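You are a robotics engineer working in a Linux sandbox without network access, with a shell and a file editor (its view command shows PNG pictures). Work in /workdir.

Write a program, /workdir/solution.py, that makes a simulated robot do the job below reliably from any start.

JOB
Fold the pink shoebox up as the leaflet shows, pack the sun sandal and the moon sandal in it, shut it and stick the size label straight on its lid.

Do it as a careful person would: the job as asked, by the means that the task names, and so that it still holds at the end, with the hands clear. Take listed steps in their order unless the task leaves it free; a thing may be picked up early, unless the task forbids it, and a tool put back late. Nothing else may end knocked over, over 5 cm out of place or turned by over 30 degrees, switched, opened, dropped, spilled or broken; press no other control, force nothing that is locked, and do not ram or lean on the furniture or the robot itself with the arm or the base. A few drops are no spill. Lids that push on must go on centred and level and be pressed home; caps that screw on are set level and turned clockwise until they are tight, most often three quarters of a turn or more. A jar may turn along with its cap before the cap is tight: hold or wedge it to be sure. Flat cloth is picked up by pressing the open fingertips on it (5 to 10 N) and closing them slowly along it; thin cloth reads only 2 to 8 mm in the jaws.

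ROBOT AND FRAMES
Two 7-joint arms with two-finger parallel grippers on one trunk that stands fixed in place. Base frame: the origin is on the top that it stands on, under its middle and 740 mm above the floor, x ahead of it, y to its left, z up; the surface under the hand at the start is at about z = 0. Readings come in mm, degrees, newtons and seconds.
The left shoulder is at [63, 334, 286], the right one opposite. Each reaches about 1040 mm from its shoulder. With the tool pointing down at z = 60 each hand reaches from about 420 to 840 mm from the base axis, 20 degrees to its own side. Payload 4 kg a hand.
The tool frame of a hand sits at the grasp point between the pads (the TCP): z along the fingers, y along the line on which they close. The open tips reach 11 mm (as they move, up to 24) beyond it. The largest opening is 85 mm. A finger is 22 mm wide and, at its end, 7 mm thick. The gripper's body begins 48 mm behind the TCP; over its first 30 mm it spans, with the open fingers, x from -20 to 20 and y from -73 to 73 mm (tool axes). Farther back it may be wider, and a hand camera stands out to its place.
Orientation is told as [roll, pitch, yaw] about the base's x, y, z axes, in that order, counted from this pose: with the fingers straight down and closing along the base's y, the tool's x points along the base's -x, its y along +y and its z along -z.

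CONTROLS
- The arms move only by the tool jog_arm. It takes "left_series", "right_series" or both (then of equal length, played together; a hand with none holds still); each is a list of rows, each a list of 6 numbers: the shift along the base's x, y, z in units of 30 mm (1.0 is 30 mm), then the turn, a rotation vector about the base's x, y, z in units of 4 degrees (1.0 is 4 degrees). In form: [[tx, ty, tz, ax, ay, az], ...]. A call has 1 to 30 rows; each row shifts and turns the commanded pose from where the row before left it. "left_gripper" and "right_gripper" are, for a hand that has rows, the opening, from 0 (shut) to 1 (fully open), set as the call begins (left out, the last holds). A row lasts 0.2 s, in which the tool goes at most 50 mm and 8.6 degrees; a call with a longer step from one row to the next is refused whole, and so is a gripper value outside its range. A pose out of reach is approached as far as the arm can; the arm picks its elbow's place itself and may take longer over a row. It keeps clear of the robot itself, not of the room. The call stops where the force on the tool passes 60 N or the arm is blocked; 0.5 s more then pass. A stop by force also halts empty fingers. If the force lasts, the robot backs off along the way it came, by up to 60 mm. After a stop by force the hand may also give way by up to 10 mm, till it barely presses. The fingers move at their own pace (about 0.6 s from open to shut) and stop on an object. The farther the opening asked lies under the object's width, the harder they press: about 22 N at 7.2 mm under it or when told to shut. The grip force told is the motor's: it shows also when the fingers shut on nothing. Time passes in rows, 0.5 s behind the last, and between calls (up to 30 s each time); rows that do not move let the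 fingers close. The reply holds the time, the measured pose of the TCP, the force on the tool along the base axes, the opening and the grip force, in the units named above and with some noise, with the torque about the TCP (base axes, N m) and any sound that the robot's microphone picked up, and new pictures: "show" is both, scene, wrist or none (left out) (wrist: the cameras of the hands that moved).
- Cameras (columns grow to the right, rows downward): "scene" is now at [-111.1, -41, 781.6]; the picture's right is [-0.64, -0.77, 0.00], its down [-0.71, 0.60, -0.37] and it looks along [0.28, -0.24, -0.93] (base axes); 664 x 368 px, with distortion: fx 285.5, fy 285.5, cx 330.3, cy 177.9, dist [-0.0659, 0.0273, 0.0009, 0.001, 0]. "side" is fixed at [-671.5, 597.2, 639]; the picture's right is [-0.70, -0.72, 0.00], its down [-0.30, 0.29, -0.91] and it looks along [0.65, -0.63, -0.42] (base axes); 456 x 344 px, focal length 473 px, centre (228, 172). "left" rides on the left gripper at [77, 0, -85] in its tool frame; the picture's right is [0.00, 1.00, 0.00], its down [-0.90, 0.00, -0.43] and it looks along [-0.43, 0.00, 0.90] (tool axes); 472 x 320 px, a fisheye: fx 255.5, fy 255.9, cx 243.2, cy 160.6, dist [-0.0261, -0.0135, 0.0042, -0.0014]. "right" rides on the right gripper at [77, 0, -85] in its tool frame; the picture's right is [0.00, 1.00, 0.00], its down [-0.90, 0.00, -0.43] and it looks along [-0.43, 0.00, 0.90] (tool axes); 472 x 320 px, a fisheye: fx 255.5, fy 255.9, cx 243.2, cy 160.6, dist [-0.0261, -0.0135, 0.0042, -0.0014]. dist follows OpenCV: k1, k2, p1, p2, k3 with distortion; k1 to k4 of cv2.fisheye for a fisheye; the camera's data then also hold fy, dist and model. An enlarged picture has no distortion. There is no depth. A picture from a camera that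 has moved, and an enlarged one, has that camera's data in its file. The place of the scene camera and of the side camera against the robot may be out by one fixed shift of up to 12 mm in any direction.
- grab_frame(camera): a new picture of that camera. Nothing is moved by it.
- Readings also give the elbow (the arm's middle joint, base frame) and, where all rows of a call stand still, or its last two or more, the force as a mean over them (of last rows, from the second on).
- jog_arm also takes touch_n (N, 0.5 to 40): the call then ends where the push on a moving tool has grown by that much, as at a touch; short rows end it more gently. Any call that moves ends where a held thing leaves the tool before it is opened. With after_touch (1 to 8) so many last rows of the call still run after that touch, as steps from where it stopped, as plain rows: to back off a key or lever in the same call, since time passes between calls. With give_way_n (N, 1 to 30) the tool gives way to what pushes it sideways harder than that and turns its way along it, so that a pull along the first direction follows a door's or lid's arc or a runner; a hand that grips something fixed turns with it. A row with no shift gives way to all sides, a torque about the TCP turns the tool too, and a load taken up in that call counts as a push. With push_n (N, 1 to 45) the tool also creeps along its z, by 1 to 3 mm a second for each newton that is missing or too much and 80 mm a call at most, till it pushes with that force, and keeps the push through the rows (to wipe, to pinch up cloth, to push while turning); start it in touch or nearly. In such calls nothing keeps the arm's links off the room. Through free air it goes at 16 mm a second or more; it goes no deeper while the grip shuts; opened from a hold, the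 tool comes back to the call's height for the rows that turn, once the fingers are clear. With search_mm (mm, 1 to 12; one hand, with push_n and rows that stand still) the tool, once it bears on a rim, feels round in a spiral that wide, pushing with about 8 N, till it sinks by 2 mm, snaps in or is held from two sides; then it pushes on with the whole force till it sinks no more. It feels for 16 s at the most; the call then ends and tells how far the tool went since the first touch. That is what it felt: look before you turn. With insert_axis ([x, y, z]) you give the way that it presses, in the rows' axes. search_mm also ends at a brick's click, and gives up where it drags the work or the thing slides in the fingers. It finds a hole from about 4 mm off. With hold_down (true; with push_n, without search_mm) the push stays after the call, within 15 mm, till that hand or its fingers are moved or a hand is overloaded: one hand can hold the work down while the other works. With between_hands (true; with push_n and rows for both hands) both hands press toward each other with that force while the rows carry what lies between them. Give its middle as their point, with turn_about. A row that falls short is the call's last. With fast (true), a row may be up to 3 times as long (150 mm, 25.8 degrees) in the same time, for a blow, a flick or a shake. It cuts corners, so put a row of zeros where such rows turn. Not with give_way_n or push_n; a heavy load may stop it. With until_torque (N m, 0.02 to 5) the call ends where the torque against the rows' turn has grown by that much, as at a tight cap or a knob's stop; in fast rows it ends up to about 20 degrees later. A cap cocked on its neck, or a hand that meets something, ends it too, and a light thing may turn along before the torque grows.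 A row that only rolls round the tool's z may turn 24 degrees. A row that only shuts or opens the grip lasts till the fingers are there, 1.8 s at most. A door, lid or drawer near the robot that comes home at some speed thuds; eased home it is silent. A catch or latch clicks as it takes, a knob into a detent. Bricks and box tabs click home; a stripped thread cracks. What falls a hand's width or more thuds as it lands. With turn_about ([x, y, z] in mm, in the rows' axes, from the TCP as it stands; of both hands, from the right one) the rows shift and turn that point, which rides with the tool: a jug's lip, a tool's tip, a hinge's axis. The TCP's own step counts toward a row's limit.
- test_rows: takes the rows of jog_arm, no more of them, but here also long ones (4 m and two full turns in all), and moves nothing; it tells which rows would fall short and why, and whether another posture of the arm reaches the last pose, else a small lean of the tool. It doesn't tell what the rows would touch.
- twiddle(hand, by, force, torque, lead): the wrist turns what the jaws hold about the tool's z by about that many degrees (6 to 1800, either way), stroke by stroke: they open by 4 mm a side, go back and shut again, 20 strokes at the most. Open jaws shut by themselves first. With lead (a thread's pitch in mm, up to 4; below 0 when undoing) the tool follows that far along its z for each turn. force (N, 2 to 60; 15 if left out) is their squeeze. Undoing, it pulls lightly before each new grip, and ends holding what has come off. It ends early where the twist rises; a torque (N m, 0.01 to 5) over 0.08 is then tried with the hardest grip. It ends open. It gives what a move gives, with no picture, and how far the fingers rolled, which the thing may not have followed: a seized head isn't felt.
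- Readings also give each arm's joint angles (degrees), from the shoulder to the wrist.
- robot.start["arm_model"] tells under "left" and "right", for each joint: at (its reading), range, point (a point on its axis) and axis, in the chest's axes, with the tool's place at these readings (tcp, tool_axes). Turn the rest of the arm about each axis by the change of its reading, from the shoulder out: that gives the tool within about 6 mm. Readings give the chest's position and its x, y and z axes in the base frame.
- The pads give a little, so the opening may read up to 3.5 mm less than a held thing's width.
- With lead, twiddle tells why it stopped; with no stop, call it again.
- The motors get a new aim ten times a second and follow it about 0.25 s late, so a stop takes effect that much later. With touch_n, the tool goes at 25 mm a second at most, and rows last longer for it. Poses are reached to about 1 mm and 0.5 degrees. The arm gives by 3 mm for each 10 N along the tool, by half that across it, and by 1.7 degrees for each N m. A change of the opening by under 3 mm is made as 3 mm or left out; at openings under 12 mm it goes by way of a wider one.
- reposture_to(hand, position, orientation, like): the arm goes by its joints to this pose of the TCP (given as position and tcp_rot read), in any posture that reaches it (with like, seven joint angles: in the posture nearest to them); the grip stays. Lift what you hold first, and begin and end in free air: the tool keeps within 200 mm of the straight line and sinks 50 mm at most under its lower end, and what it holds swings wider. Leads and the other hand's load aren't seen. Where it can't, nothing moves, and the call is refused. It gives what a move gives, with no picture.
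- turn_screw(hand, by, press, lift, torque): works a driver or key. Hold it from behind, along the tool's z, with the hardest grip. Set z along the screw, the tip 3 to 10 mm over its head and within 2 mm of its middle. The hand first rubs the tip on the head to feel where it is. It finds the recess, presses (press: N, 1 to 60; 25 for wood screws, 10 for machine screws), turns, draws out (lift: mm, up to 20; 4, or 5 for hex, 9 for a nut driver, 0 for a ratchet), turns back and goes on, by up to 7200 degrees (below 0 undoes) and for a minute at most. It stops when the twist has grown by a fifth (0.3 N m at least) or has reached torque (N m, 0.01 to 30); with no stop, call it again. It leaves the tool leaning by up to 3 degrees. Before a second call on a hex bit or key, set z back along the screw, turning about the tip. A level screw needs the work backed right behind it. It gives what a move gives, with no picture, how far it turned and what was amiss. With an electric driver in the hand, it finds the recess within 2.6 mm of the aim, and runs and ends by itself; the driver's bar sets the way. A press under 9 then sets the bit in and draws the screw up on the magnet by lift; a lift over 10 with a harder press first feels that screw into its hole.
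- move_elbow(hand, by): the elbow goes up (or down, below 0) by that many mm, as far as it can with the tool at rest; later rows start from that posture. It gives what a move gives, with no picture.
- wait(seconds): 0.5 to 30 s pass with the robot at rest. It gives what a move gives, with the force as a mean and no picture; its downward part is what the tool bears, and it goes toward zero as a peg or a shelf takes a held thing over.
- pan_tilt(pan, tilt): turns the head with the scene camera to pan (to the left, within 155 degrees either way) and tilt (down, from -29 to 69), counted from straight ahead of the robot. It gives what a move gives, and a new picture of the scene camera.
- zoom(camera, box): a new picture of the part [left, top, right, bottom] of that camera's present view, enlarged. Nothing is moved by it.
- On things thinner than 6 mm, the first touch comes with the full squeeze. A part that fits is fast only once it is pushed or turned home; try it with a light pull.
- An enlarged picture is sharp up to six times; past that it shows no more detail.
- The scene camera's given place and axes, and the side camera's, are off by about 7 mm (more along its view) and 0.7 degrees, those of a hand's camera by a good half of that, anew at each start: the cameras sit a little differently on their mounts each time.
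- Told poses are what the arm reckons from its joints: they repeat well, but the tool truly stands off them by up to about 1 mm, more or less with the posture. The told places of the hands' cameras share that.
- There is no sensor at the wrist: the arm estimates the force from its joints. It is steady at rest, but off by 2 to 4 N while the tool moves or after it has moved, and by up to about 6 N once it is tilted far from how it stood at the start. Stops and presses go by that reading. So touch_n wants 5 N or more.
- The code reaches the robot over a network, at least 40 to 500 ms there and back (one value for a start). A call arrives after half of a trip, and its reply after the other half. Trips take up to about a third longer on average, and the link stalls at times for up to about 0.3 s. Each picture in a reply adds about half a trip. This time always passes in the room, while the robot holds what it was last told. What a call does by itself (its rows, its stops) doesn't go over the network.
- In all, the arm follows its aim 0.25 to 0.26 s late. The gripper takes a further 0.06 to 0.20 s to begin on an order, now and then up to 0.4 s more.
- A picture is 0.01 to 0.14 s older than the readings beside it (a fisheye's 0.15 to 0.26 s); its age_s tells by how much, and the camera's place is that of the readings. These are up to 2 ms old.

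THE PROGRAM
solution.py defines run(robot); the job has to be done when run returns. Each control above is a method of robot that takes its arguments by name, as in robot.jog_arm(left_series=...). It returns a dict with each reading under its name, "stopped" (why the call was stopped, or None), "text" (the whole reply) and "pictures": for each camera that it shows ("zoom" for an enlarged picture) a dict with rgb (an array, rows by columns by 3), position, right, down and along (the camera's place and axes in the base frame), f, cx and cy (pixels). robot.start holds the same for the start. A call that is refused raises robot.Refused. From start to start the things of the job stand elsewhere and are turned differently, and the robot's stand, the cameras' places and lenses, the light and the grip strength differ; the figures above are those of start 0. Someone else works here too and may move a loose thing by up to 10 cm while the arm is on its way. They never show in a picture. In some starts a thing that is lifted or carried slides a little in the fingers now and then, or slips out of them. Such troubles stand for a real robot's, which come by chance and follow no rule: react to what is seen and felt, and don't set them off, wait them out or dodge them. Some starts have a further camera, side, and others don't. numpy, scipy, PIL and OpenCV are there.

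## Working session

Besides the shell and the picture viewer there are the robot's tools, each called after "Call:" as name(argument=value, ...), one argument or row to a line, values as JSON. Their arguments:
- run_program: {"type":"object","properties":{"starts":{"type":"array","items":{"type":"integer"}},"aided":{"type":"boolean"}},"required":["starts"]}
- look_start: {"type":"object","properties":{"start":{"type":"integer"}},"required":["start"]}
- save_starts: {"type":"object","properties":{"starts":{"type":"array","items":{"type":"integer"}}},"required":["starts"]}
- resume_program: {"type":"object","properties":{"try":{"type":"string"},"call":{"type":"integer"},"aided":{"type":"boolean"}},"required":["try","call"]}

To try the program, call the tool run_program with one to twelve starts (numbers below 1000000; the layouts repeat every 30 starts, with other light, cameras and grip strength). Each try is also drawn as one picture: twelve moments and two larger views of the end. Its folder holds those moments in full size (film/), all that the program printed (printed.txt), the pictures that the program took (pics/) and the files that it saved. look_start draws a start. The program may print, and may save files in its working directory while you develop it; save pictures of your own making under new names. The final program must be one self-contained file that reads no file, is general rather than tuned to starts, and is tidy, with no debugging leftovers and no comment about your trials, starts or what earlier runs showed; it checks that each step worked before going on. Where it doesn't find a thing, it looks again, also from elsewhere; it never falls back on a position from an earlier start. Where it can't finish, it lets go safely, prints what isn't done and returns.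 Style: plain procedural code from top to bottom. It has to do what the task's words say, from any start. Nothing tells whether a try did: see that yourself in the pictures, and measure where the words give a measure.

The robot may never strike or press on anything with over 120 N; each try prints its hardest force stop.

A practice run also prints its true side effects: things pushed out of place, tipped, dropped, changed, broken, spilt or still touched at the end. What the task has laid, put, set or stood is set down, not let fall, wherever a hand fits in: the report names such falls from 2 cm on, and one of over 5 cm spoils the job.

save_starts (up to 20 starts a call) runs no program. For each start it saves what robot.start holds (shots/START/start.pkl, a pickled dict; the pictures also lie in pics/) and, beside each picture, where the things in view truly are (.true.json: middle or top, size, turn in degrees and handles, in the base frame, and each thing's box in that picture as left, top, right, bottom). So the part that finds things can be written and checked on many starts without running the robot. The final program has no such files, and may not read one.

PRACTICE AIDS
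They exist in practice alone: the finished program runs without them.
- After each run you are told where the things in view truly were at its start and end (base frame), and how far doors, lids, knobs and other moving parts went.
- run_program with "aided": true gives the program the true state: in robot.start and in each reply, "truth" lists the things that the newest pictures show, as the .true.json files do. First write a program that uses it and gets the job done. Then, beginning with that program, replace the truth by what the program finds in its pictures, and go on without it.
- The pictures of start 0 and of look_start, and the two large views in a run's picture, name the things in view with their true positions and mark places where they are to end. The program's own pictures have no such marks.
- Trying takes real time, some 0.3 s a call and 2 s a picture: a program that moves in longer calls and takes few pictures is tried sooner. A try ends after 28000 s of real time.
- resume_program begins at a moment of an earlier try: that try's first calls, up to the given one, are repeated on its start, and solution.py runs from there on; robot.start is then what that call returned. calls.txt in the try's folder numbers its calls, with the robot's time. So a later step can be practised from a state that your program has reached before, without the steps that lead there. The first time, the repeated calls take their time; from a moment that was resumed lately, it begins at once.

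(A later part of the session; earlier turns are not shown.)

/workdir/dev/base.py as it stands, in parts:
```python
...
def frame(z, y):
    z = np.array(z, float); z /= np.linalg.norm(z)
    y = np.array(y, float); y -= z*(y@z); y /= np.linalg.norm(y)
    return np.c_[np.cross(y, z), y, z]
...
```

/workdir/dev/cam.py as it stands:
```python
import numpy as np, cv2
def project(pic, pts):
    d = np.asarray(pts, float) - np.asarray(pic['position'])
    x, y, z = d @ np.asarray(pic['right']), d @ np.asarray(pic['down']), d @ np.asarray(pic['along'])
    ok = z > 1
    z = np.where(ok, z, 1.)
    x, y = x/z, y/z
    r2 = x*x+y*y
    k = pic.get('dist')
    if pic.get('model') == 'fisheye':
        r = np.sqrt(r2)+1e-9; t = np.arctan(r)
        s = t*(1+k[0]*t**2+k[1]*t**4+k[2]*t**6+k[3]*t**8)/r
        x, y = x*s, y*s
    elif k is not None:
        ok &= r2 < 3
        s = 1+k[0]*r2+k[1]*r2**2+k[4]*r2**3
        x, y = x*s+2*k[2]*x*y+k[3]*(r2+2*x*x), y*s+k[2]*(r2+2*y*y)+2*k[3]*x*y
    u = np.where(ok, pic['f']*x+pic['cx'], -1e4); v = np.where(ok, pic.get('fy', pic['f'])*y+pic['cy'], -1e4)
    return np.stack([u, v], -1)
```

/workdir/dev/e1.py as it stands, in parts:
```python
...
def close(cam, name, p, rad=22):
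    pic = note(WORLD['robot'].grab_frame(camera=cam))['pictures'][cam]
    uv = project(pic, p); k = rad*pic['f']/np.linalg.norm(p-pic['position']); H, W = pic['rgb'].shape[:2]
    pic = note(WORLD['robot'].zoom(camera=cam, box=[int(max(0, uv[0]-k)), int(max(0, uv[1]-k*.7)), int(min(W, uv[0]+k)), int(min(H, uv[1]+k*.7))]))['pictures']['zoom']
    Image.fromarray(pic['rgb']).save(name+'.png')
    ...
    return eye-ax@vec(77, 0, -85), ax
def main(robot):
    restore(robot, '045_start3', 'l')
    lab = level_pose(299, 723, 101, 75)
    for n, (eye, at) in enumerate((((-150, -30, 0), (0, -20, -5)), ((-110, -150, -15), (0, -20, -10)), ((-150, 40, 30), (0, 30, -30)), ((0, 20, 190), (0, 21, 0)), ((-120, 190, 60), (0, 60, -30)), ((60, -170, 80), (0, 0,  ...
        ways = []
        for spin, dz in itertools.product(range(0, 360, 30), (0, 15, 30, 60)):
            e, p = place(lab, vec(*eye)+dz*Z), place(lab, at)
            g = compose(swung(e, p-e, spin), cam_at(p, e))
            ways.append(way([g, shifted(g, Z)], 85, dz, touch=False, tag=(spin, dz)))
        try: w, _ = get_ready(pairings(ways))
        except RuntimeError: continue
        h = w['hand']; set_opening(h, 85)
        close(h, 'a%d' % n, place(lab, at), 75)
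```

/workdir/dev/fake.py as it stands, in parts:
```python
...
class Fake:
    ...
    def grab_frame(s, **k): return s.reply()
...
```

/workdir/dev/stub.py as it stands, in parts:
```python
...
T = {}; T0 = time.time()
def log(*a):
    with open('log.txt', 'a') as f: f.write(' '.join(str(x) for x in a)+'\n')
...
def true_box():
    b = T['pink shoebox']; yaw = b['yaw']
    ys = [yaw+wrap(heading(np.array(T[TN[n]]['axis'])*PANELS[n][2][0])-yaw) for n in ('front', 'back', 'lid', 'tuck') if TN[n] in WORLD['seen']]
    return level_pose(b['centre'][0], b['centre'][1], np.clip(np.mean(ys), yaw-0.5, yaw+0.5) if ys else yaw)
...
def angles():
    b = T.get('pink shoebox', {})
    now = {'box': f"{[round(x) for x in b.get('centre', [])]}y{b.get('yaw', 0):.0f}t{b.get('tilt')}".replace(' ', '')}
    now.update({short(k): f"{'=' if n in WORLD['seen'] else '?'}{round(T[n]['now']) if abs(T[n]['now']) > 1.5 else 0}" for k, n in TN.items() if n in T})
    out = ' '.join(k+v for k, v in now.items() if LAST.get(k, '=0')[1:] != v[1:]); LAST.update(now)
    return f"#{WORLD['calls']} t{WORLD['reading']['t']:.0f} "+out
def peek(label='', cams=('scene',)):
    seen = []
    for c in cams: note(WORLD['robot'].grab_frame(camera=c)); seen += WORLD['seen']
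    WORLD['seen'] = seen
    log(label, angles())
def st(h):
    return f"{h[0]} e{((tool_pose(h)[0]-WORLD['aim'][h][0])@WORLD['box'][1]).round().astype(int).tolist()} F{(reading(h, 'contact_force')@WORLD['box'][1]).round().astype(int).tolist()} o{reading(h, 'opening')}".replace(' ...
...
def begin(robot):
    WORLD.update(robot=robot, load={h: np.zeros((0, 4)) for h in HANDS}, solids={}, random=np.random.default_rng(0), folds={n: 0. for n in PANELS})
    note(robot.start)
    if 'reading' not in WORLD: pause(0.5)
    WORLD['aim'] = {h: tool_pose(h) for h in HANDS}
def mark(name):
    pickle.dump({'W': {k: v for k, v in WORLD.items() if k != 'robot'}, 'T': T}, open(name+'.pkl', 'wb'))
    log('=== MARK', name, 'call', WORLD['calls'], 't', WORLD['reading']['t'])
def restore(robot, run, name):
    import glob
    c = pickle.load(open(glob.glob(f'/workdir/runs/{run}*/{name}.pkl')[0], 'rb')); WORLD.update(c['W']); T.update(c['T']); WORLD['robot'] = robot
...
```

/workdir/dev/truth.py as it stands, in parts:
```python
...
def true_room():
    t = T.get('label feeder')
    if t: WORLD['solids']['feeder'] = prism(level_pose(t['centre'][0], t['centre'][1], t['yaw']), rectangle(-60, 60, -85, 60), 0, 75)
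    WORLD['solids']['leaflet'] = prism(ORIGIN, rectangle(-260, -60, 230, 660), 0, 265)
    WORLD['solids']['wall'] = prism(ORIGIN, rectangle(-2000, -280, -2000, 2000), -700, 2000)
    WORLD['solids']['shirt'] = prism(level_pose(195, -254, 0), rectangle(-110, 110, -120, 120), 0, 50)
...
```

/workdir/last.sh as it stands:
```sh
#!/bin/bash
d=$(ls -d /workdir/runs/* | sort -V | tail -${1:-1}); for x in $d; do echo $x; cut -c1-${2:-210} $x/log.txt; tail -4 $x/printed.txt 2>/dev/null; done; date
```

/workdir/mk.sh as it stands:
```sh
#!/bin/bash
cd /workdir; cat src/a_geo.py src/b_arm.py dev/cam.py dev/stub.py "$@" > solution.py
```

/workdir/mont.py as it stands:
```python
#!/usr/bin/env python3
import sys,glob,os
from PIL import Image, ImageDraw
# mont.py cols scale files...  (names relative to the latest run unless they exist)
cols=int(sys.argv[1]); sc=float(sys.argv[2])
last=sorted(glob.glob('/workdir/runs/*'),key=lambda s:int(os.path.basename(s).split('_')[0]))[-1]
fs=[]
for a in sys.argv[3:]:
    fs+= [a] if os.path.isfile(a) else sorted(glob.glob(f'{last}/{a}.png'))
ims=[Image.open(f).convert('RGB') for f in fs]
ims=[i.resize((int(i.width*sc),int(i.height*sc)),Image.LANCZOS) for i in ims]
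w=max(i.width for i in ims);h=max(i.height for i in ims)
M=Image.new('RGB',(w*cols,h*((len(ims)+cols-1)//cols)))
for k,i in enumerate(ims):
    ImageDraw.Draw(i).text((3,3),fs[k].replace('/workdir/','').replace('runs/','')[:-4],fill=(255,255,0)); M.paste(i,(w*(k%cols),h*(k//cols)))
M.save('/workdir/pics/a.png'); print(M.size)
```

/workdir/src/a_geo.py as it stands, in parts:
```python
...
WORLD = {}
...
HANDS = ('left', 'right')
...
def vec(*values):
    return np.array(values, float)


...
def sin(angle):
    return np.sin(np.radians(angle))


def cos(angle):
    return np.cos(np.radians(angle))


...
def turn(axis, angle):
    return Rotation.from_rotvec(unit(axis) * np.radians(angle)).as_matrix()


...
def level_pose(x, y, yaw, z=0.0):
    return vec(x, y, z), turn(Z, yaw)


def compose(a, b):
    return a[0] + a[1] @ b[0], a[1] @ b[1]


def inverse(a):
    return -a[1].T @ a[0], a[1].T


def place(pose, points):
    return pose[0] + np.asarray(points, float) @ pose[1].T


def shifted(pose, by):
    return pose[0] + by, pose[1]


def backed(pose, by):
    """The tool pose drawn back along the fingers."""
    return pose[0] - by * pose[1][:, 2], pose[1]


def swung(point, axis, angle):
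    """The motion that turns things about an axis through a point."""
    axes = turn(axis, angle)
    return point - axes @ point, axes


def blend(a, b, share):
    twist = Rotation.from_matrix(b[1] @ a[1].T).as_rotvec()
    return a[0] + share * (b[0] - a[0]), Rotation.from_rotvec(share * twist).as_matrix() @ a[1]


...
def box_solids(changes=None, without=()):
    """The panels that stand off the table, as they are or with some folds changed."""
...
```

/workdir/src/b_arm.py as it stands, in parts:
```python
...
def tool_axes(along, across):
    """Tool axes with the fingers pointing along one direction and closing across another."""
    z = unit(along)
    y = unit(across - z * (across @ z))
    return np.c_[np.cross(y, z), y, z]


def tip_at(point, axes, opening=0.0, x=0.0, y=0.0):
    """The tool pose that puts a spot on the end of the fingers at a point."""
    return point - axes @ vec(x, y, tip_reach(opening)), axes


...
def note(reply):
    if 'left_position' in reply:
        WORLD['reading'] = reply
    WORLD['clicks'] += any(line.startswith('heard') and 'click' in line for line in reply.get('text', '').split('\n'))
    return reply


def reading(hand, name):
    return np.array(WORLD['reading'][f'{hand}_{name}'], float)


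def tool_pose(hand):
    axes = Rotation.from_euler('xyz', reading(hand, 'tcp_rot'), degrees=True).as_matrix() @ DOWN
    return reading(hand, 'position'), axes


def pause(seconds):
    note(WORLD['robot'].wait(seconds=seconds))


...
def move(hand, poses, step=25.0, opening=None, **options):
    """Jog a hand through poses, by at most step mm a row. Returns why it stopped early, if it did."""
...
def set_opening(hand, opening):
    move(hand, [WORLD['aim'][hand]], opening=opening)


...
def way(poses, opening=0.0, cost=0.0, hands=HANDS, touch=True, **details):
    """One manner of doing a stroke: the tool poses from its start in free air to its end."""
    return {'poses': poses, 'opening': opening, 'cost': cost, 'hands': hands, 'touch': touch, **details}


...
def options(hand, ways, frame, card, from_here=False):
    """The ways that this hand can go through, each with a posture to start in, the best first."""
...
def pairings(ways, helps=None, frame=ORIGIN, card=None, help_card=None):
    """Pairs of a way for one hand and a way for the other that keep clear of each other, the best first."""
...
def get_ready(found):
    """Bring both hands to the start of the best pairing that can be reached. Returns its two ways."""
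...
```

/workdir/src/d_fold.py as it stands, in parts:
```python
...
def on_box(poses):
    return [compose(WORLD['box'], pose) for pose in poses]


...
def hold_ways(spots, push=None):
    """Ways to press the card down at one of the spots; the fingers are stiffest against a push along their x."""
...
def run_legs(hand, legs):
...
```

View /workdir/pics/a.png

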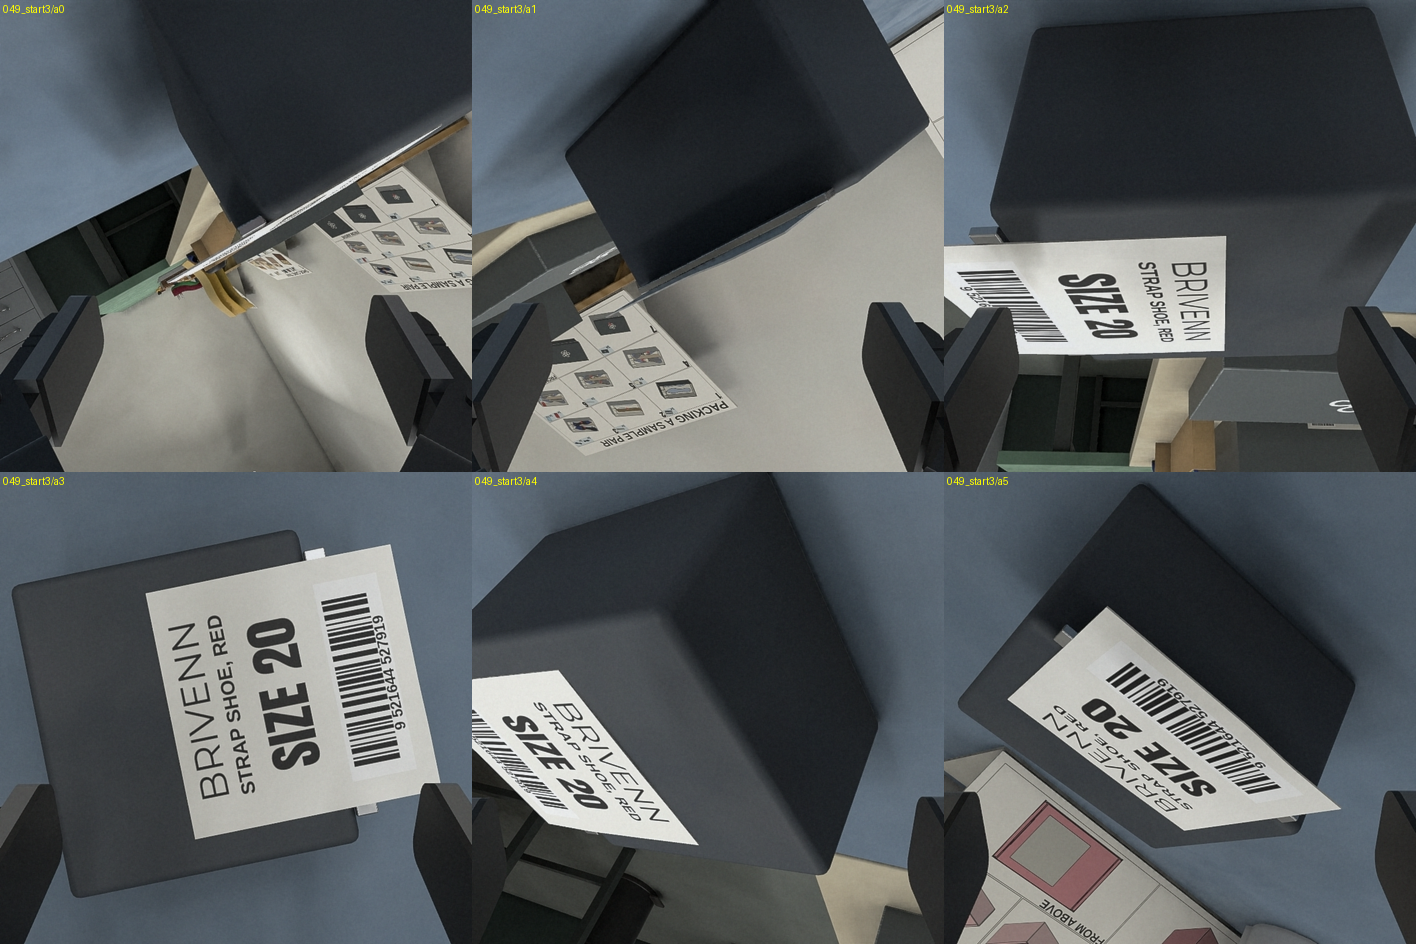

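```bash
cd /workdir && python3 - <<'E'
s=open('dev/e1.py').read()
i=s.index('def main(robot):')
s=s[:i]+'''def main(robot):
    begin(robot); true_room(); WORLD['box'] = true_box()
    lab = level_pose(299, 723, 101, 75); del WORLD['solids']['feeder']
    ways = []
    for spin, el, az in itertools.product((1, -1), (10, 20, 30, 40), (0, 15, -15, 30, -30, 45, -45)):
        g0 = tip_at(vec(0, -33-6*abs(sin(az)), 0.5), tool_axes(Y, spin*Z) @ turn(Y, az))
        def at(a, d=0, b=0): return shifted(compose(lab, compose(swung(vec(0, -15.3, 0.5), X, -a), g0)), lab[1]@(0, b, d))
        g = at(el)
        ways.append(way([backed(shifted(g, -lab[1][:, 1]*25-8*Z), 50), shifted(g, -lab[1][:, 1]*25-8*Z), shifted(g, -3*Z), g, at(60), at(85), at(85, 4), at(85, 10, 2), at(85, 20, 8), at(85, 40, 20)], 30, abs(az)/3+el, tag=(spin, el, az)))
    w, _ = get_ready(pairings(ways)); h, ps = w['hand'], w['poses']
    def say(n, pic=True):
        if pic: close(h, 'a'+n, place(tool_pose(h), (0, 0, 50)), 70)
        else: peek('', (h,))
        t = T['size label']; log(n, st(h), (reading(h, 'contact_force')@lab[1]).round(), place(inverse(lab), t['centre']), t['yaw'], t['tilt'], t['foot_top_z'], T['label feeder']['centre'], T['label feeder']['tilt'])
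    move(h, ps[:4], 10, opening=30); say('0')
    set_opening(h, 0); pause(0.5); say('1')
    for i, p in enumerate(ps[4:]):
        move(h, [p], 3); say(str(2+i))
    move(h, [shifted(WORLD['aim'][h], 50*Z)], 10); say('x'); mark('m')
'''
open('dev/e1.py','w').write(s)
E
./mk.sh dev/truth.py src/d_fold.py src/e_pack.py dev/e1.py
```

```text
(no output)
```

Call:
run_program(
  starts=[3],
  aided=true,
)

```text
start 3: the program ran to its end; ended at 26 s after 29 calls; force stops 0; side effects: tb label feed tipped; tb label is still touched; picture: runs/050_start3/film.png
truly, at the start (base frame, mm): pink shoebox middle [306.0, 490.0, 1.0], turned 173.0 degrees; sun sandal middle [332.0, 55.0, 14.0], turned -19.0 degrees; pink shoebox inside top [305.0, 486.0, 2.0], turned 173.0 degrees; moon sandal middle [38.0, 145.0, 14.0], turned -13.0 degrees; size label middle [299.0, 723.0, 75.0], turned 101.0 degrees; label feeder middle [263.0, 716.0, 38.0], turned 101.0 degrees; pink shoebox right front ear middle [206.0, 596.0, 1.0], turned to -0.0 degrees (shut 90.0, open 0.0); pink shoebox right wall top middle [148.0, 510.0, 1.0], turned to 0.0 degrees (shut 90.0, open 0.0); pink shoebox right outer wall middle [185.0, 506.0, 1.0], turned to -0.0 degrees (shut 90.0, open 0.0); pink shoebox right inner wall middle [113.0, 515.0, 1.0], turned to 0.0 degrees (shut 90.0, open 0.0); pink shoebox front wall middle [318.0, 583.0, 1.0], turned to 0.0 degrees (shut 90.0, open 0.0); pink shoebox tuck flap middle [271.0, 216.0, 1.0], turned to -0.0 degrees (shut 90.0, open 0.0); pink shoebox left lid wing middle [387.0, 290.0, 1.0], turned to 0.0 degrees (shut 90.0, open 0.0); pink shoebox right back ear middle [182.0, 413.0, 1.0], turned to 0.0 degrees (shut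 90.0, open 0.0); pink shoebox lid middle [282.0, 304.0, 1.0], turned to 0.0 degrees (shut 90.0, open 0.0); pink shoebox left front ear middle [430.0, 567.0, 1.0], turned to -0.0 degrees (shut 90.0, open 0.0)
truly, at the end (base frame, mm): pink shoebox middle [306.0, 490.0, 1.0], turned 173.0 degrees; sun sandal middle [332.0, 55.0, 14.0], turned -19.0 degrees; pink shoebox inside top [305.0, 486.0, 2.0], turned 173.0 degrees; moon sandal middle [38.0, 145.0, 14.0], turned -13.0 degrees; size label middle [278.0, 720.0, 155.0], turned 101.0 degrees; label feeder middle [293.0, 721.0, 99.0], turned 101.0 degrees; pink shoebox front wall middle [318.0, 583.0, 1.0], turned to 0.0 degrees (shut 90.0, open 0.0); pink shoebox right front ear middle [206.0, 596.0, 1.0], turned to -0.0 degrees (shut 90.0, open 0.0); pink shoebox left front ear middle [430.0, 567.0, 1.0], turned to -0.0 degrees (shut 90.0, open 0.0); pink shoebox right outer wall middle [185.0, 506.0, 1.0], turned to -0.0 degrees (shut 90.0, open 0.0); pink shoebox right wall top middle [148.0, 510.0, 1.0], turned to 0.0 degrees (shut 90.0, open 0.0); pink shoebox left outer wall middle [427.0, 474.0, 1.0], turned to -0.0 degrees (shut 90.0, open 0.0); pink shoebox right inner wall middle [113.0, 515.0, 1.0], turned to 0.0 degrees (shut 90.0, open 0.0); pink shoebox left wall top middle [463.0, 469.0, 1.0], turned to 0.0 degrees (shut 90.0, open 0.0); pink shoebox tuck flap middle [271.0, 216.0, 1.0], turned to -0.0 degrees (shut 90.0, open 0.0); pink shoebox back wall middle [294.0, 396.0, 1.0], turned to -0.0 degrees (shut 90.0, open 0.0)
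truly, parts that move: pink shoebox right front ear turns from 90 (shut) to 0 (open) degrees: -0 at the start, -0 to -0 on the way, -0 at the end; pink shoebox right wall top turns from 90 (shut) to 0 (open) degrees: 0 at the start, 0 to 0 on the way, 0 at the end; pink shoebox right outer wall turns from 90 (shut) to 0 (open) degrees: -0 at the start, -0 to -0 on the way, -0 at the end; pink shoebox right inner wall turns from 90 (shut) to 0 (open) degrees: 0 at the start, 0 to 0 on the way, 0 at the end; pink shoebox front wall turns from 90 (shut) to 0 (open) degrees: 0 at the start, 0 to 0 on the way, 0 at the end; pink shoebox tuck flap turns from 90 (shut) to 0 (open) degrees: -0 at the start, -0 to -0 on the way, -0 at the end; pink shoebox left lid wing turns from 90 (shut) to 0 (open) degrees: 0 at the start, 0 to 0 on the way, 0 at the end; pink shoebox right back ear turns from 90 (shut) to 0 (open) degrees: 0 at the start, 0 to 0 on the way, 0 at the end
```

```bash
cd /workdir && ./last.sh; ./mont.py 3 0.7 'a*'
```

```text
/workdir/runs/050_start3
  ready 6 [('left', 41, 39, (-1, 20, 45)), ('right', 0, 0, None)] dq 2.0 real 2
0 l e[1,0,0] F[2,0,-1] o29.6 [ 0.  2. -1.] [0. 0. 0.] 101.0 0 [74.0, 76.0] [263.0, 716.0, 38.0] 0
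1 l e[0,0,0] F[1,0,-1] o0.4 [ 1.  1. -1.] [0.2 1.  5. ] 101.0 0 [74.0, 86.0] [263.0, 716.0, 38.0] 0
2 l e[0,0,0] F[-1,-1,-1] o0.4 [ 0. -1. -1.] [ 1.1  5.9 13. ] 101.0 0 [74.0, 102.0] [263.0, 716.0, 38.0] 0
3 l e[0,0,0] F[0,-1,1] o0.4 [ 1. -0.  1.] [ 1.1  5.9 15. ] 101.0 0 [74.0, 106.0] [263.0, 716.0, 38.0] 0
4 l e[0,0,-4] F[0,-2,-9] o0.4 [ 2. -1. -9.] [ 1.1  5.9 16. ] 101.0 0 [75.0, 107.0] [263.0, 716.0, 38.0] 0
5 l e[2,0,-3] F[3,2,-13] o0.4 [ -1.   4. -13.] [ 1.1 11.  21. ] 102.0 4 [78.0, 113.0] [261.0, 716.0, 41.0] 4
6 l e[3,1,-2] F[5,0,-14] o0.4 [  1.   5. -14.] [ 1.5 18.1 29. ] 102.0 10 [83.0, 125.0] [258.0, 715.0, 47.0] 10
7 l e[3,1,-2] F[4,1,-16] o0.4 [  0.   4. -16.] [ 1.4 28.2 42. ] 102.0 24 [89.0, 145.0] [259.0, 715.0, 58.0] 24
x l e[0,1,-1] F[-2,0,-20] o0.4 [ -0.  -2. -20.] [ 1.6 24.1 81. ] 101.0 48 [117.0, 195.0] [285.0, 719.0, 99.0] 48
=== MARK m call 29 t 25.9
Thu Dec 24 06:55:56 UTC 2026
(990, 990)
```

View /workdir/pics/a.png

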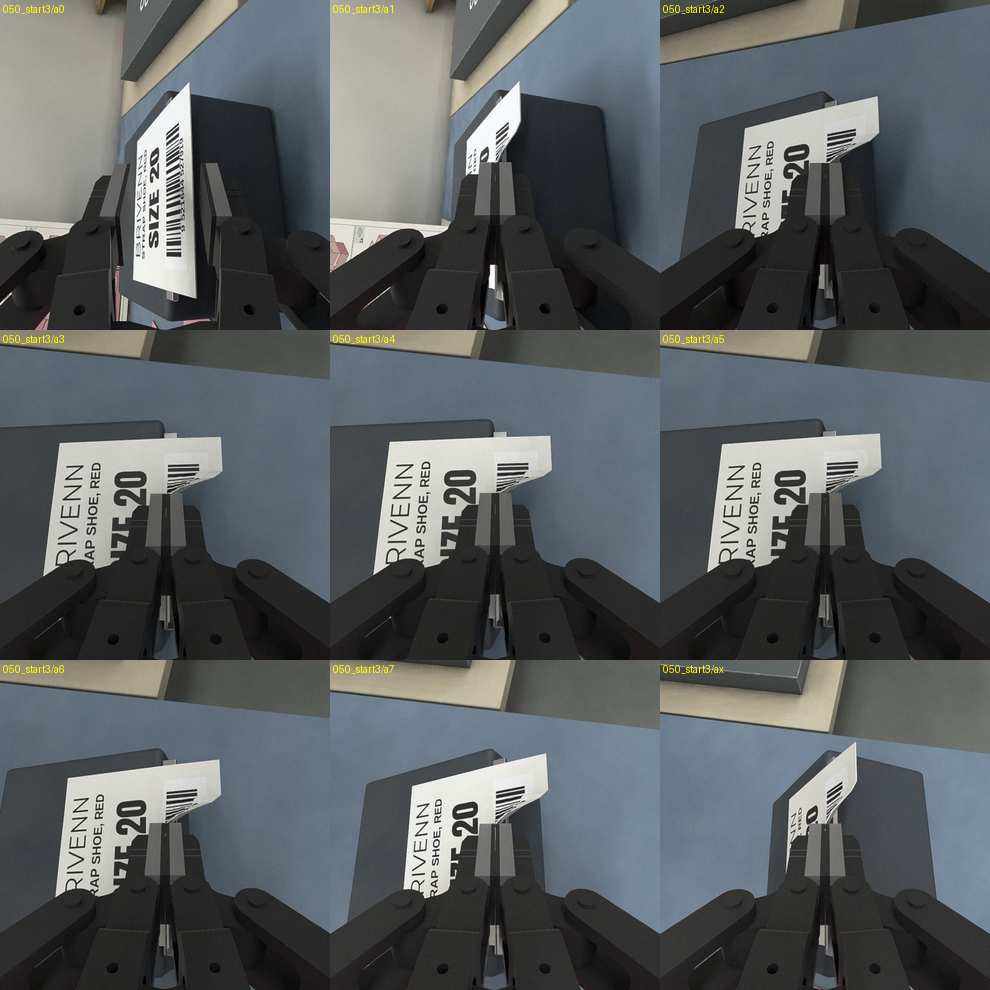

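```bash
cd /workdir
python3 - <<'E'
s=open('dev/e1.py').read()
i=s.index('def main(robot):')
s=s[:i]+'''def main(robot):
    begin(robot); true_room(); WORLD['box'] = true_box()
    del WORLD['solids']['feeder']
    for k, x in enumerate((-30.7, 30.7, 15.3)):
        f = T['label feeder']; lab = compose(level_pose(*f['centre'][:2], f['yaw'], 75), level_pose(0, -36.7, 0))
        ways = []
        for spin, el, az in itertools.product((1, -1), (10, 20, 30, 40), (0, 15, -15, 30, -30, 45, -45)):
            g0 = tip_at(vec(x, -33-6*abs(sin(az)), 0.5), tool_axes(Y, spin*Z) @ turn(Y, az))
            def at(a, d=0, b=0): return shifted(compose(lab, compose(swung(vec(0, -15.3, 0.5), X, -a), g0)), lab[1]@(0, b, d))
            g = at(el)
            ways.append(way([backed(shifted(g, -lab[1][:, 1]*25-8*Z), 50), shifted(g, -lab[1][:, 1]*25-8*Z), shifted(g, -3*Z), g, at(45), at(70), at(70, 3), at(70, 6, 1), at(70, 12, 3)], 30, abs(az)/3+el, tag=(spin, el, az)))
        w, _ = get_ready(pairings(ways)); h, ps = w['hand'], w['poses']
        def say(n, pic=True):
            if pic: close(h, f'a{k}'+n, place(tool_pose(h), (0, 0, 50)), 70)
            else: note(robot.grab_frame(camera=h))
            t = T['size label']; log(n, st(h), (reading(h, 'contact_force')@lab[1]).round(), place(inverse(lab), t['centre']), t['yaw'], t['tilt'], t['foot_top_z'], T['label feeder']['centre'], T['label feeder']['tilt'])
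        move(h, ps[:4], 10, opening=30)
        set_opening(h, 0); pause(0.5); say('1', 0)
        move(h, ps[4:6], 3)
        for i, p in enumerate(ps[6:]):
            move(h, [p], 3); say(str(2+i), i == 2)
        if reading(h, 'contact_force')[2] > -5:
            move(h, [shifted(WORLD['aim'][h], 30*Z)], 5); say('x'); move(h, [shifted(WORLD['aim'][h], 70*Z)], 5); say('y'); mark('m'); return
        move(h, ps[3:][::-1], 3); set_opening(h, 30); pause(0.5); say('o'); move(h, ps[:3][::-1], 5); say('p')
'''
open('dev/e1.py','w').write(s)
E
./mk.sh dev/truth.py src/d_fold.py src/e_pack.py dev/e1.py
```

```text
(no output)
```

Call:
run_program(
  starts=[3],
  aided=true,
)

```text
start 3: the program ran to its end; ended at 24 s after 19 calls; force stops 0; side effects: tb label is still touched; picture: runs/051_start3/film.png
truly, at the start (base frame, mm): pink shoebox middle [306.0, 490.0, 1.0], turned 173.0 degrees; sun sandal middle [332.0, 55.0, 14.0], turned -19.0 degrees; pink shoebox inside top [305.0, 486.0, 2.0], turned 173.0 degrees; moon sandal middle [38.0, 145.0, 14.0], turned -13.0 degrees; size label middle [299.0, 723.0, 75.0], turned 101.0 degrees; label feeder middle [263.0, 716.0, 38.0], turned 101.0 degrees; pink shoebox right front ear middle [206.0, 596.0, 1.0], turned to -0.0 degrees (shut 90.0, open 0.0); pink shoebox right wall top middle [148.0, 510.0, 1.0], turned to 0.0 degrees (shut 90.0, open 0.0); pink shoebox right outer wall middle [185.0, 506.0, 1.0], turned to -0.0 degrees (shut 90.0, open 0.0); pink shoebox right inner wall middle [113.0, 515.0, 1.0], turned to 0.0 degrees (shut 90.0, open 0.0); pink shoebox front wall middle [318.0, 583.0, 1.0], turned to 0.0 degrees (shut 90.0, open 0.0); pink shoebox tuck flap middle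 [271.0, 216.0, 1.0], turned to -0.0 degrees (shut 90.0, open 0.0); pink shoebox left lid wing middle [387.0, 290.0, 1.0], turned to 0.0 degrees (shut 90.0, open 0.0); pink shoebox right back ear middle [182.0, 413.0, 1.0], turned to 0.0 degrees (shut 90.0, open 0.0); pink shoebox lid middle [282.0, 304.0, 1.0], turned to 0.0 degrees (shut 90.0, open 0.0); pink shoebox left front ear middle [430.0, 567.0, 1.0], turned to -0.0 degrees (shut 90.0, open 0.0)
truly, at the end (base frame, mm): pink shoebox middle [306.0, 490.0, 1.0], turned 173.0 degrees; sun sandal middle [332.0, 55.0, 14.0], turned -19.0 degrees; pink shoebox inside top [305.0, 486.0, 2.0], turned 173.0 degrees; moon sandal middle [38.0, 145.0, 14.0], turned -13.0 degrees; size label middle [310.0, 724.0, 173.0], turned 99.0 degrees; label feeder middle [263.0, 716.0, 38.0], turned 101.0 degrees; pink shoebox front wall middle [318.0, 583.0, 1.0], turned to 0.0 degrees (shut 90.0, open 0.0); pink shoebox left front ear middle [430.0, 567.0, 1.0], turned to -0.0 degrees (shut 90.0, open 0.0); pink shoebox right front ear middle [206.0, 596.0, 1.0], turned to -0.0 degrees (shut 90.0, open 0.0); pink shoebox left outer wall middle [427.0, 474.0, 1.0], turned to -0.0 degrees (shut 90.0, open 0.0); pink shoebox right outer wall middle [185.0, 506.0, 1.0], turned to -0.0 degrees (shut 90.0, open 0.0); pink shoebox left wall top middle [463.0, 469.0, 1.0], turned to 0.0 degrees (shut 90.0, open 0.0); pink shoebox right wall top middle [148.0, 510.0, 1.0], turned to 0.0 degrees (shut 90.0, open 0.0); pink shoebox left inner wall middle [499.0, 465.0, 1.0], turned to 0.0 degrees (shut 90.0, open 0.0); pink shoebox right inner wall middle [113.0, 515.0, 1.0], turned to 0.0 degrees (shut 90.0, open 0.0); pink shoebox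 tuck flap middle [271.0, 216.0, 1.0], turned to -0.0 degrees (shut 90.0, open 0.0)
truly, parts that move: pink shoebox right front ear turns from 90 (shut) to 0 (open) degrees: -0 at the start, -0 to -0 on the way, -0 at the end; pink shoebox right wall top turns from 90 (shut) to 0 (open) degrees: 0 at the start, 0 to 0 on the way, 0 at the end; pink shoebox right outer wall turns from 90 (shut) to 0 (open) degrees: -0 at the start, -0 to -0 on the way, -0 at the end; pink shoebox right inner wall turns from 90 (shut) to 0 (open) degrees: 0 at the start, 0 to 0 on the way, 0 at the end; pink shoebox front wall turns from 90 (shut) to 0 (open) degrees: 0 at the start, 0 to 0 on the way, 0 at the end; pink shoebox tuck flap turns from 90 (shut) to 0 (open) degrees: -0 at the start, -0 to -0 on the way, -0 at the end; pink shoebox left lid wing turns from 90 (shut) to 0 (open) degrees: 0 at the start, 0 to 0 on the way, 0 at the end; pink shoebox right back ear turns from 90 (shut) to 0 (open) degrees: 0 at the start, 0 to 0 on the way, 0 at the end
```

```bash
cd /workdir && ./last.sh; ./mont.py 3 0.7 'a*'
```

```text
/workdir/runs/051_start3
  ready 6 [('left', 41, 38, (-1, 20, 45)), ('right', 0, 0, None)] dq 1.0 real 3
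1 l e[1,0,0] F[2,0,-1] o0.4 [ 1.  2. -1.] [0.2 1.  5. ] 101.0 0 [74.0, 86.0] [263.0, 716.0, 38.0] 0
2 l e[0,-1,-3] F[-1,1,-8] o0.4 [-1. -0. -8.] [ 0.6  3.  15. ] 101.0 0 [74.0, 105.0] [263.0, 716.0, 38.0] 0
3 l e[0,-1,1] F[0,1,-1] o0.4 [-1.  1. -1.] [ 0.6  3.  18. ] 101.0 12 [75.0, 112.0] [263.0, 716.0, 38.0] 0
4 l e[0,0,0] F[3,2,-2] o0.4 [-1.  3. -2.] [ 0.2  6.1 21. ] 101.0 17 [75.0, 117.0] [263.0, 716.0, 38.0] 0
x l e[0,1,1] F[3,0,-1] o0.4 [ 0.  3. -1.] [-0.6  2.2 36. ] 101.0 48 [75.0, 148.0] [263.0, 716.0, 38.0] 0
y l e[0,1,0] F[1,-1,-2] o0.4 [ 1.  1. -2.] [ -1.1 -11.   98. ] 99.0 75 [128.0, 218.0] [263.0, 716.0, 38.0] 0
=== MARK m call 19 t 23.1
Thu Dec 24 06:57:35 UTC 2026
(990, 330)
```

View /workdir/pics/a.png

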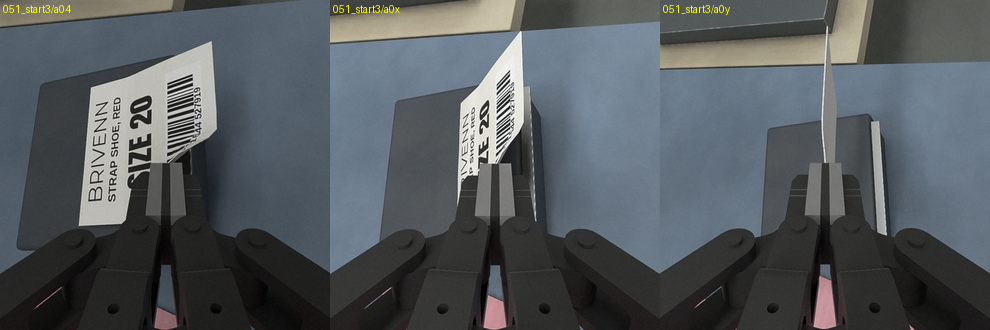

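```bash
cd /workdir
cat > src/f_label.py <<'E'
# ---------------------------------------------------------------- the label

LABEL_HALF, LABEL_BEND, FEEDER_TOP, LID_TOP = 46.0, -15.3, 75.5, 68.6
LABEL_SPOT = level_pose(20, 0, 0, LID_TOP)
LABEL_BALLS = np.array([(x, y, 0, 16) for x in (-34, 0, 34) for y in (-34, 0, 34)], float)


def label_grips():
    """Pinches on the two free corners of the label, in its own frame."""
    for side, spin, slant in itertools.product((1,), (1, -1), (0, 20, -20, 45, -45, 70, 90)):
        along = cos(slant) * Y - side * sin(slant) * X
        yield tip_at(vec(side * (32 - 6 * sin(slant)), -33 - 6 * abs(sin(slant)), 0), tool_axes(along, spin * Z)), abs(slant) / 6


def bent_up(grip, angle):
    return compose(swung(vec(0, LABEL_BEND, 0), X, -angle), grip)


def peel_ways(grip):
    ways = []
    for angle in (30, 20, 42, 54, 8):
        pose = bent_up(grip, angle)
        under = shifted(pose, -Z * (3 + max(0, (31 * sin(angle) - 16) / cos(angle))))
        poses = [backed(shifted(under, -30 * Y), 50), shifted(under, -30 * Y), under, pose,
                 shifted(pose, vec(0, 3, 18)), shifted(pose, vec(0, 0, 40 + 70 * sin(angle)))]
        ways.append(way(poses, 32, abs(angle - 30) / 3, grip=grip, tag=angle))
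    return ways


def lay_ways(grip):
    """The label's far edge is set on the lid first, then the sheet is let down about it."""
    ways = []
    for angle in (35, 45, 55, 65):
        poses = [compose(LABEL_SPOT, compose(swung(vec(0, LABEL_HALF, 0), X, -a), bent_up(grip, angle - a)))
                 for a in np.linspace(angle, 0, 6)]
        away = shifted(poses[-1], vec(0, -30, 12))
        ways.append(way([shifted(poses[0], 45 * Z)] + poses + [away, backed(away, 60)], 20, (angle - 35) / 3, tag=angle))
    return ways
E
python3 - <<'E'
s=open('/workdir/dev/e1.py').read()
i=s.index('def main(robot):')
s=s[:i]+'''def main(robot):
    restore(robot, '045_start3', 'l')
    lab = level_pose(299, 723, 101, FEEDER_TOP); feeder = WORLD['solids'].pop('feeder')
    plans = []
    for hand, (grip, cost) in itertools.product(HANDS, label_grips()):
        best = [options(hand, peel_ways(grip), lab, [])[:1], options(hand, lay_ways(grip), WORLD['box'], box_solids())[:1]]
        if all(best): plans.append((cost+best[0][0]['cost']+best[1][0]['cost'], hand, grip))
    _, h, grip = min(plans, key=lambda p: p[0])
    w, _ = get_ready(pairings([{**w, 'hands': (h,)} for w in peel_ways(grip)], frame=lab)); ps = [compose(lab, p) for p in w['poses']]
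    def say(n, pic=True, fr=lab):
        if pic: close(h, 'a'+n, place(tool_pose(h), (0, 0, 50)), 70)
        else: note(robot.grab_frame(camera=h))
        t = T['size label']; log(n, st(h), place(inverse(fr), t['centre']), t['yaw'], t['tilt'], t['foot_top_z'], T['label feeder']['centre'], T['label feeder']['tilt'], angles())
    move(h, ps[:3], 10, opening=32); move(h, ps[3:4], 4); set_opening(h, 0); say('0', 0)
    move(h, ps[4:5], 3); say('1', 0); move(h, ps[5:], 10); say('2', 0)
    WORLD['solids']['feeder'] = feeder
    WORLD['load'][h] = np.c_[place(inverse(grip), LABEL_BALLS[:, :3]), LABEL_BALLS[:, 3]]
    holds = hold_ways([(20, 31, LID_TOP), (-11, 31, LID_TOP)])
    w, hd = get_ready(pairings([{**w, 'hands': (h,)} for w in lay_ways(grip)], holds, WORLD['box'], [], box_solids())); ps = on_box(w['poses'])
    WORLD['load'][h] = np.zeros((0, 4)); WORLD['keep'] = h, ps, hd
    mark('m')
    B = WORLD['box']
    move(h, ps[:2], 8); say('3', 1, B)
    move(h, ps[2:4], 4); say('4', 1, B)
    move(h, ps[4:7], 4); say('5', 1, B)
    run_legs(hd['hand'], hd['acts'][0]); say('6', 1, B)
    set_opening(h, 20); pause(0.5); say('7', 1, B)
    move(h, [blend(ps[6], ps[7], 0.4)], 3); say('8', 1, B)
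    move(h, ps[7:8], 3); say('9', 1, B)
    move(h, ps[8:], 10); say('x', 1, B)
    run_legs(hd['hand'], hd['acts'][1]); say('y', 1, B)
    mark('n')
'''
open('/workdir/dev/e1.py','w').write(s)
E
./mk.sh dev/truth.py src/d_fold.py src/e_pack.py src/f_label.py dev/e1.py
```

```text
(no output)
```

Call:
resume_program(
  try="045_start3",
  call=394,
  aided=true,
)

```text
start 3: the program ran to its end; ended at 812 s after 11 calls; force stops 0; side effects: tb label is still touched; picture: runs/052_start3/film.png
truly, at the start (base frame, mm): pink shoebox middle [306.0, 490.0, 1.0], turned 173.0 degrees; sun sandal middle [332.0, 55.0, 14.0], turned -19.0 degrees; pink shoebox inside top [305.0, 486.0, 2.0], turned 173.0 degrees; moon sandal middle [38.0, 145.0, 14.0], turned -13.0 degrees; size label middle [299.0, 723.0, 75.0], turned 101.0 degrees; label feeder middle [263.0, 716.0, 38.0], turned 101.0 degrees; pink shoebox right front ear middle [206.0, 596.0, 1.0], turned to -0.0 degrees (shut 90.0, open 0.0); pink shoebox right wall top middle [148.0, 510.0, 1.0], turned to 0.0 degrees (shut 90.0, open 0.0); pink shoebox right outer wall middle [185.0, 506.0, 1.0], turned to -0.0 degrees (shut 90.0, open 0.0); pink shoebox right inner wall middle [113.0, 515.0, 1.0], turned to 0.0 degrees (shut 90.0, open 0.0); pink shoebox front wall middle [318.0, 583.0, 1.0], turned to 0.0 degrees (shut 90.0, open 0.0); pink shoebox tuck flap middle [271.0, 216.0, 1.0], turned to -0.0 degrees (shut 90.0, open 0.0); pink shoebox left lid wing middle [387.0, 290.0, 1.0], turned to 0.0 degrees (shut 90.0, open 0.0); pink shoebox right back ear middle [182.0, 413.0, 1.0], turned to 0.0 degrees (shut 90.0, open 0.0); pink shoebox lid middle [282.0, 304.0, 1.0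], turned to 0.0 degrees (shut 90.0, open 0.0); pink shoebox left front ear middle [430.0, 567.0, 1.0], turned to -0.0 degrees (shut 90.0, open 0.0)
truly, at the end (base frame, mm): size label middle [309.0, 727.0, 155.0], turned 104.0 degrees; label feeder middle [278.0, 720.0, 38.0], turned 100.0 degrees; pink shoebox right wall top middle [367.0, -33.0, 69.0], turned to 91.1 degrees (shut 90.0, open 0.0); pink shoebox lid middle [367.0, 53.0, 67.0], turned to 91.4 degrees (shut 90.0, open 0.0); pink shoebox right lid wing middle [367.0, -25.0, 41.0], turned to 95.7 degrees (shut 90.0, open 0.0); pink shoebox right inner wall middle [367.0, -31.0, 35.0], turned to 88.3 degrees (shut 90.0, open 0.0); pink shoebox right outer wall middle [367.0, -36.0, 35.0], turned to 89.6 degrees (shut 90.0, open 0.0); pink shoebox back wall middle [427.0, 53.0, 35.0], turned to 90.6 degrees (shut 90.0, open 0.0); pink shoebox left wall top middle [367.0, 139.0, 69.0], turned to 93.0 degrees (shut 90.0, open 0.0); pink shoebox front wall middle [307.0, 53.0, 35.0], turned to 89.3 degrees (shut 90.0, open 0.0); pink shoebox tuck flap middle [309.0, 53.0, 34.0], turned to 88.2 degrees (shut 90.0, open 0.0); pink shoebox left lid wing middle [367.0, 130.0, 41.0], turned to 95.1 degrees (shut 90.0, open 0.0); pink shoebox left inner wall middle [367.0, 136.0, 35.0], turned to 86.4 degrees (shut 90.0, open 0.0); pink shoebox left outer wall middle [367.0, 141.0, 35.0], turned to 89.6 degrees (shut 90.0, open 0.0); pink shoebox left front ear middle [333.0, 139.0, 34.0], turned to 89.5 degrees (shut 90.0, open 0.0); sample box lid middle [47.0, 1025.0, 16.0], turned 180.0 degrees
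truly, parts that move: pink shoebox right front ear turns from 90 (shut) to 0 (open) degrees: -0 at the start, -0 to -0 on the way, -0 at the end; pink shoebox right wall top turns from 90 (shut) to 0 (open) degrees: 0 at the start, 0 to 91.1 on the way, 91.1 at the end; pink shoebox right outer wall turns from 90 (shut) to 0 (open) degrees: -0 at the start, -0 to 89.6 on the way, 89.6 at the end; pink shoebox right inner wall turns from 90 (shut) to 0 (open) degrees: 0 at the start, 0 to 88.3 on the way, 88.3 at the end; pink shoebox front wall turns from 90 (shut) to 0 (open) degrees: 0 at the start, 0 to 89.3 on the way, 89.3 at the end; pink shoebox tuck flap turns from 90 (shut) to 0 (open) degrees: -0 at the start, -0 to 88.2 on the way, 88.2 at the end; pink shoebox left lid wing turns from 90 (shut) to 0 (open) degrees: 0 at the start, 0 to 95.1 on the way, 95.1 at the end; pink shoebox right back ear turns from 90 (shut) to 0 (open) degrees: 0 at the start, 0 to 0 on the way, 0 at the end
```

```bash
cd /workdir && ./last.sh; ./mont.py 3 0.7 'a*'
```

```text
/workdir/runs/052_start3
  ready 6 [('left', 20, 93, 54), ('right', 4, 0, None)] dq 2.0 real 12
0 l e[0,0,0] F[-1,-1,0] o0.4 [-1.   0.2 11.5] 101.0 0 [74.0, 101.0] [263.0, 716.0, 38.0] 0 #401 t807 box[367,53,1]y-90t0 front=89 back=91 lid=91 tuck=88 fe+?90 be+?90 o+=90 r+=91 i+=88 w+=96 fe-=90 be-?90 o-=90
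1 l e[1,-4,-7] F[1,-6,-15] o0.4 [-1.6  7.4 20.5] 101.0 6 [80.0, 112.0] [260.0, 715.0, 43.0] 6 #403 t809 
2 l e[0,1,0] F[0,-1,0] o0.4 [  2.  -10.6  79.5] 104.0 63 [113.0, 198.0] [278.0, 720.0, 38.0] 0 #405 t812 
   NONE left work all 19 nocard 19 nothing 19
   NONE left help all 0 nocard 1264 nothing 1264
   NONE right work all 0 nocard 0 nothing 0
   NONE right help all 1256 nocard 1256 nothing 1256
 ps = on_box(w['poses'])
            ~~~~~~~~~^^^^^^^^^^^^^^^^^^^^^^^^^^^^^^^^^^^^^^^^^^^^^^^^^^^^^^^^^^^^^^^^^^^^^^^^^^^^^^^^^^^^^^^^^^^^^^^^^
  File "solution.py", line 627, in get_ready
    w, h = _get_ready(found)
           ~~~~~~~~~~^^^^^^^
  File "solution.py", line 557, in get_ready
    raise RuntimeError('the hands find no way to the work')
RuntimeError: the hands find no way to the work

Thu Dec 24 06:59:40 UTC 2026Traceback (most recent call last):
  File "/workdir/./mont.py", line 12, in <module>
    w=max(i.width for i in ims);h=max(i.height for i in ims)
ValueError: max() iterable argument is empty
```

View /workdir/pics/a.png

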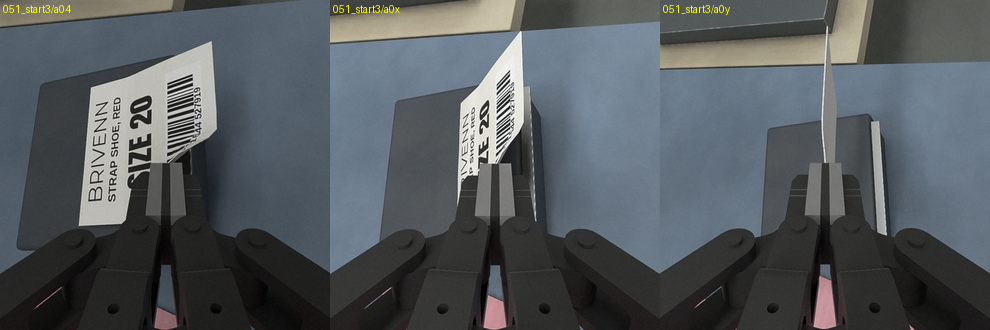

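```bash
cd /workdir && python3 - <<'E'
s=open('/workdir/dev/e1.py').read()
s=s.replace("""    move(h, ps[4:5], 3); say('1', 0); move(h, ps[5:], 10); say('2', 0)
""","""    for a in (5, 10, 15):
        p = compose(lab, compose(swung(vec(15.3, 0, 0), Y, -a), w['poses'][3])); move(h, [p], 3); say(f'r{a}', 0); log(reading(h, 'torque')@lab[1]*100)
    for d in (3, 6, 12):
        move(h, [shifted(p, d*Z)], 3); say(f'd{d}', 0)
    move(h, ps[5:], 10); say('2', 0)
""").replace("[(20, 31, LID_TOP), (-11, 31, LID_TOP)]","[(-60, 30, LID_TOP), (-60, -20, LID_TOP)]")
open('/workdir/dev/e1.py','w').write(s)
E
./mk.sh dev/truth.py src/d_fold.py src/e_pack.py src/f_label.py dev/e1.py
```

```text
(no output)
```

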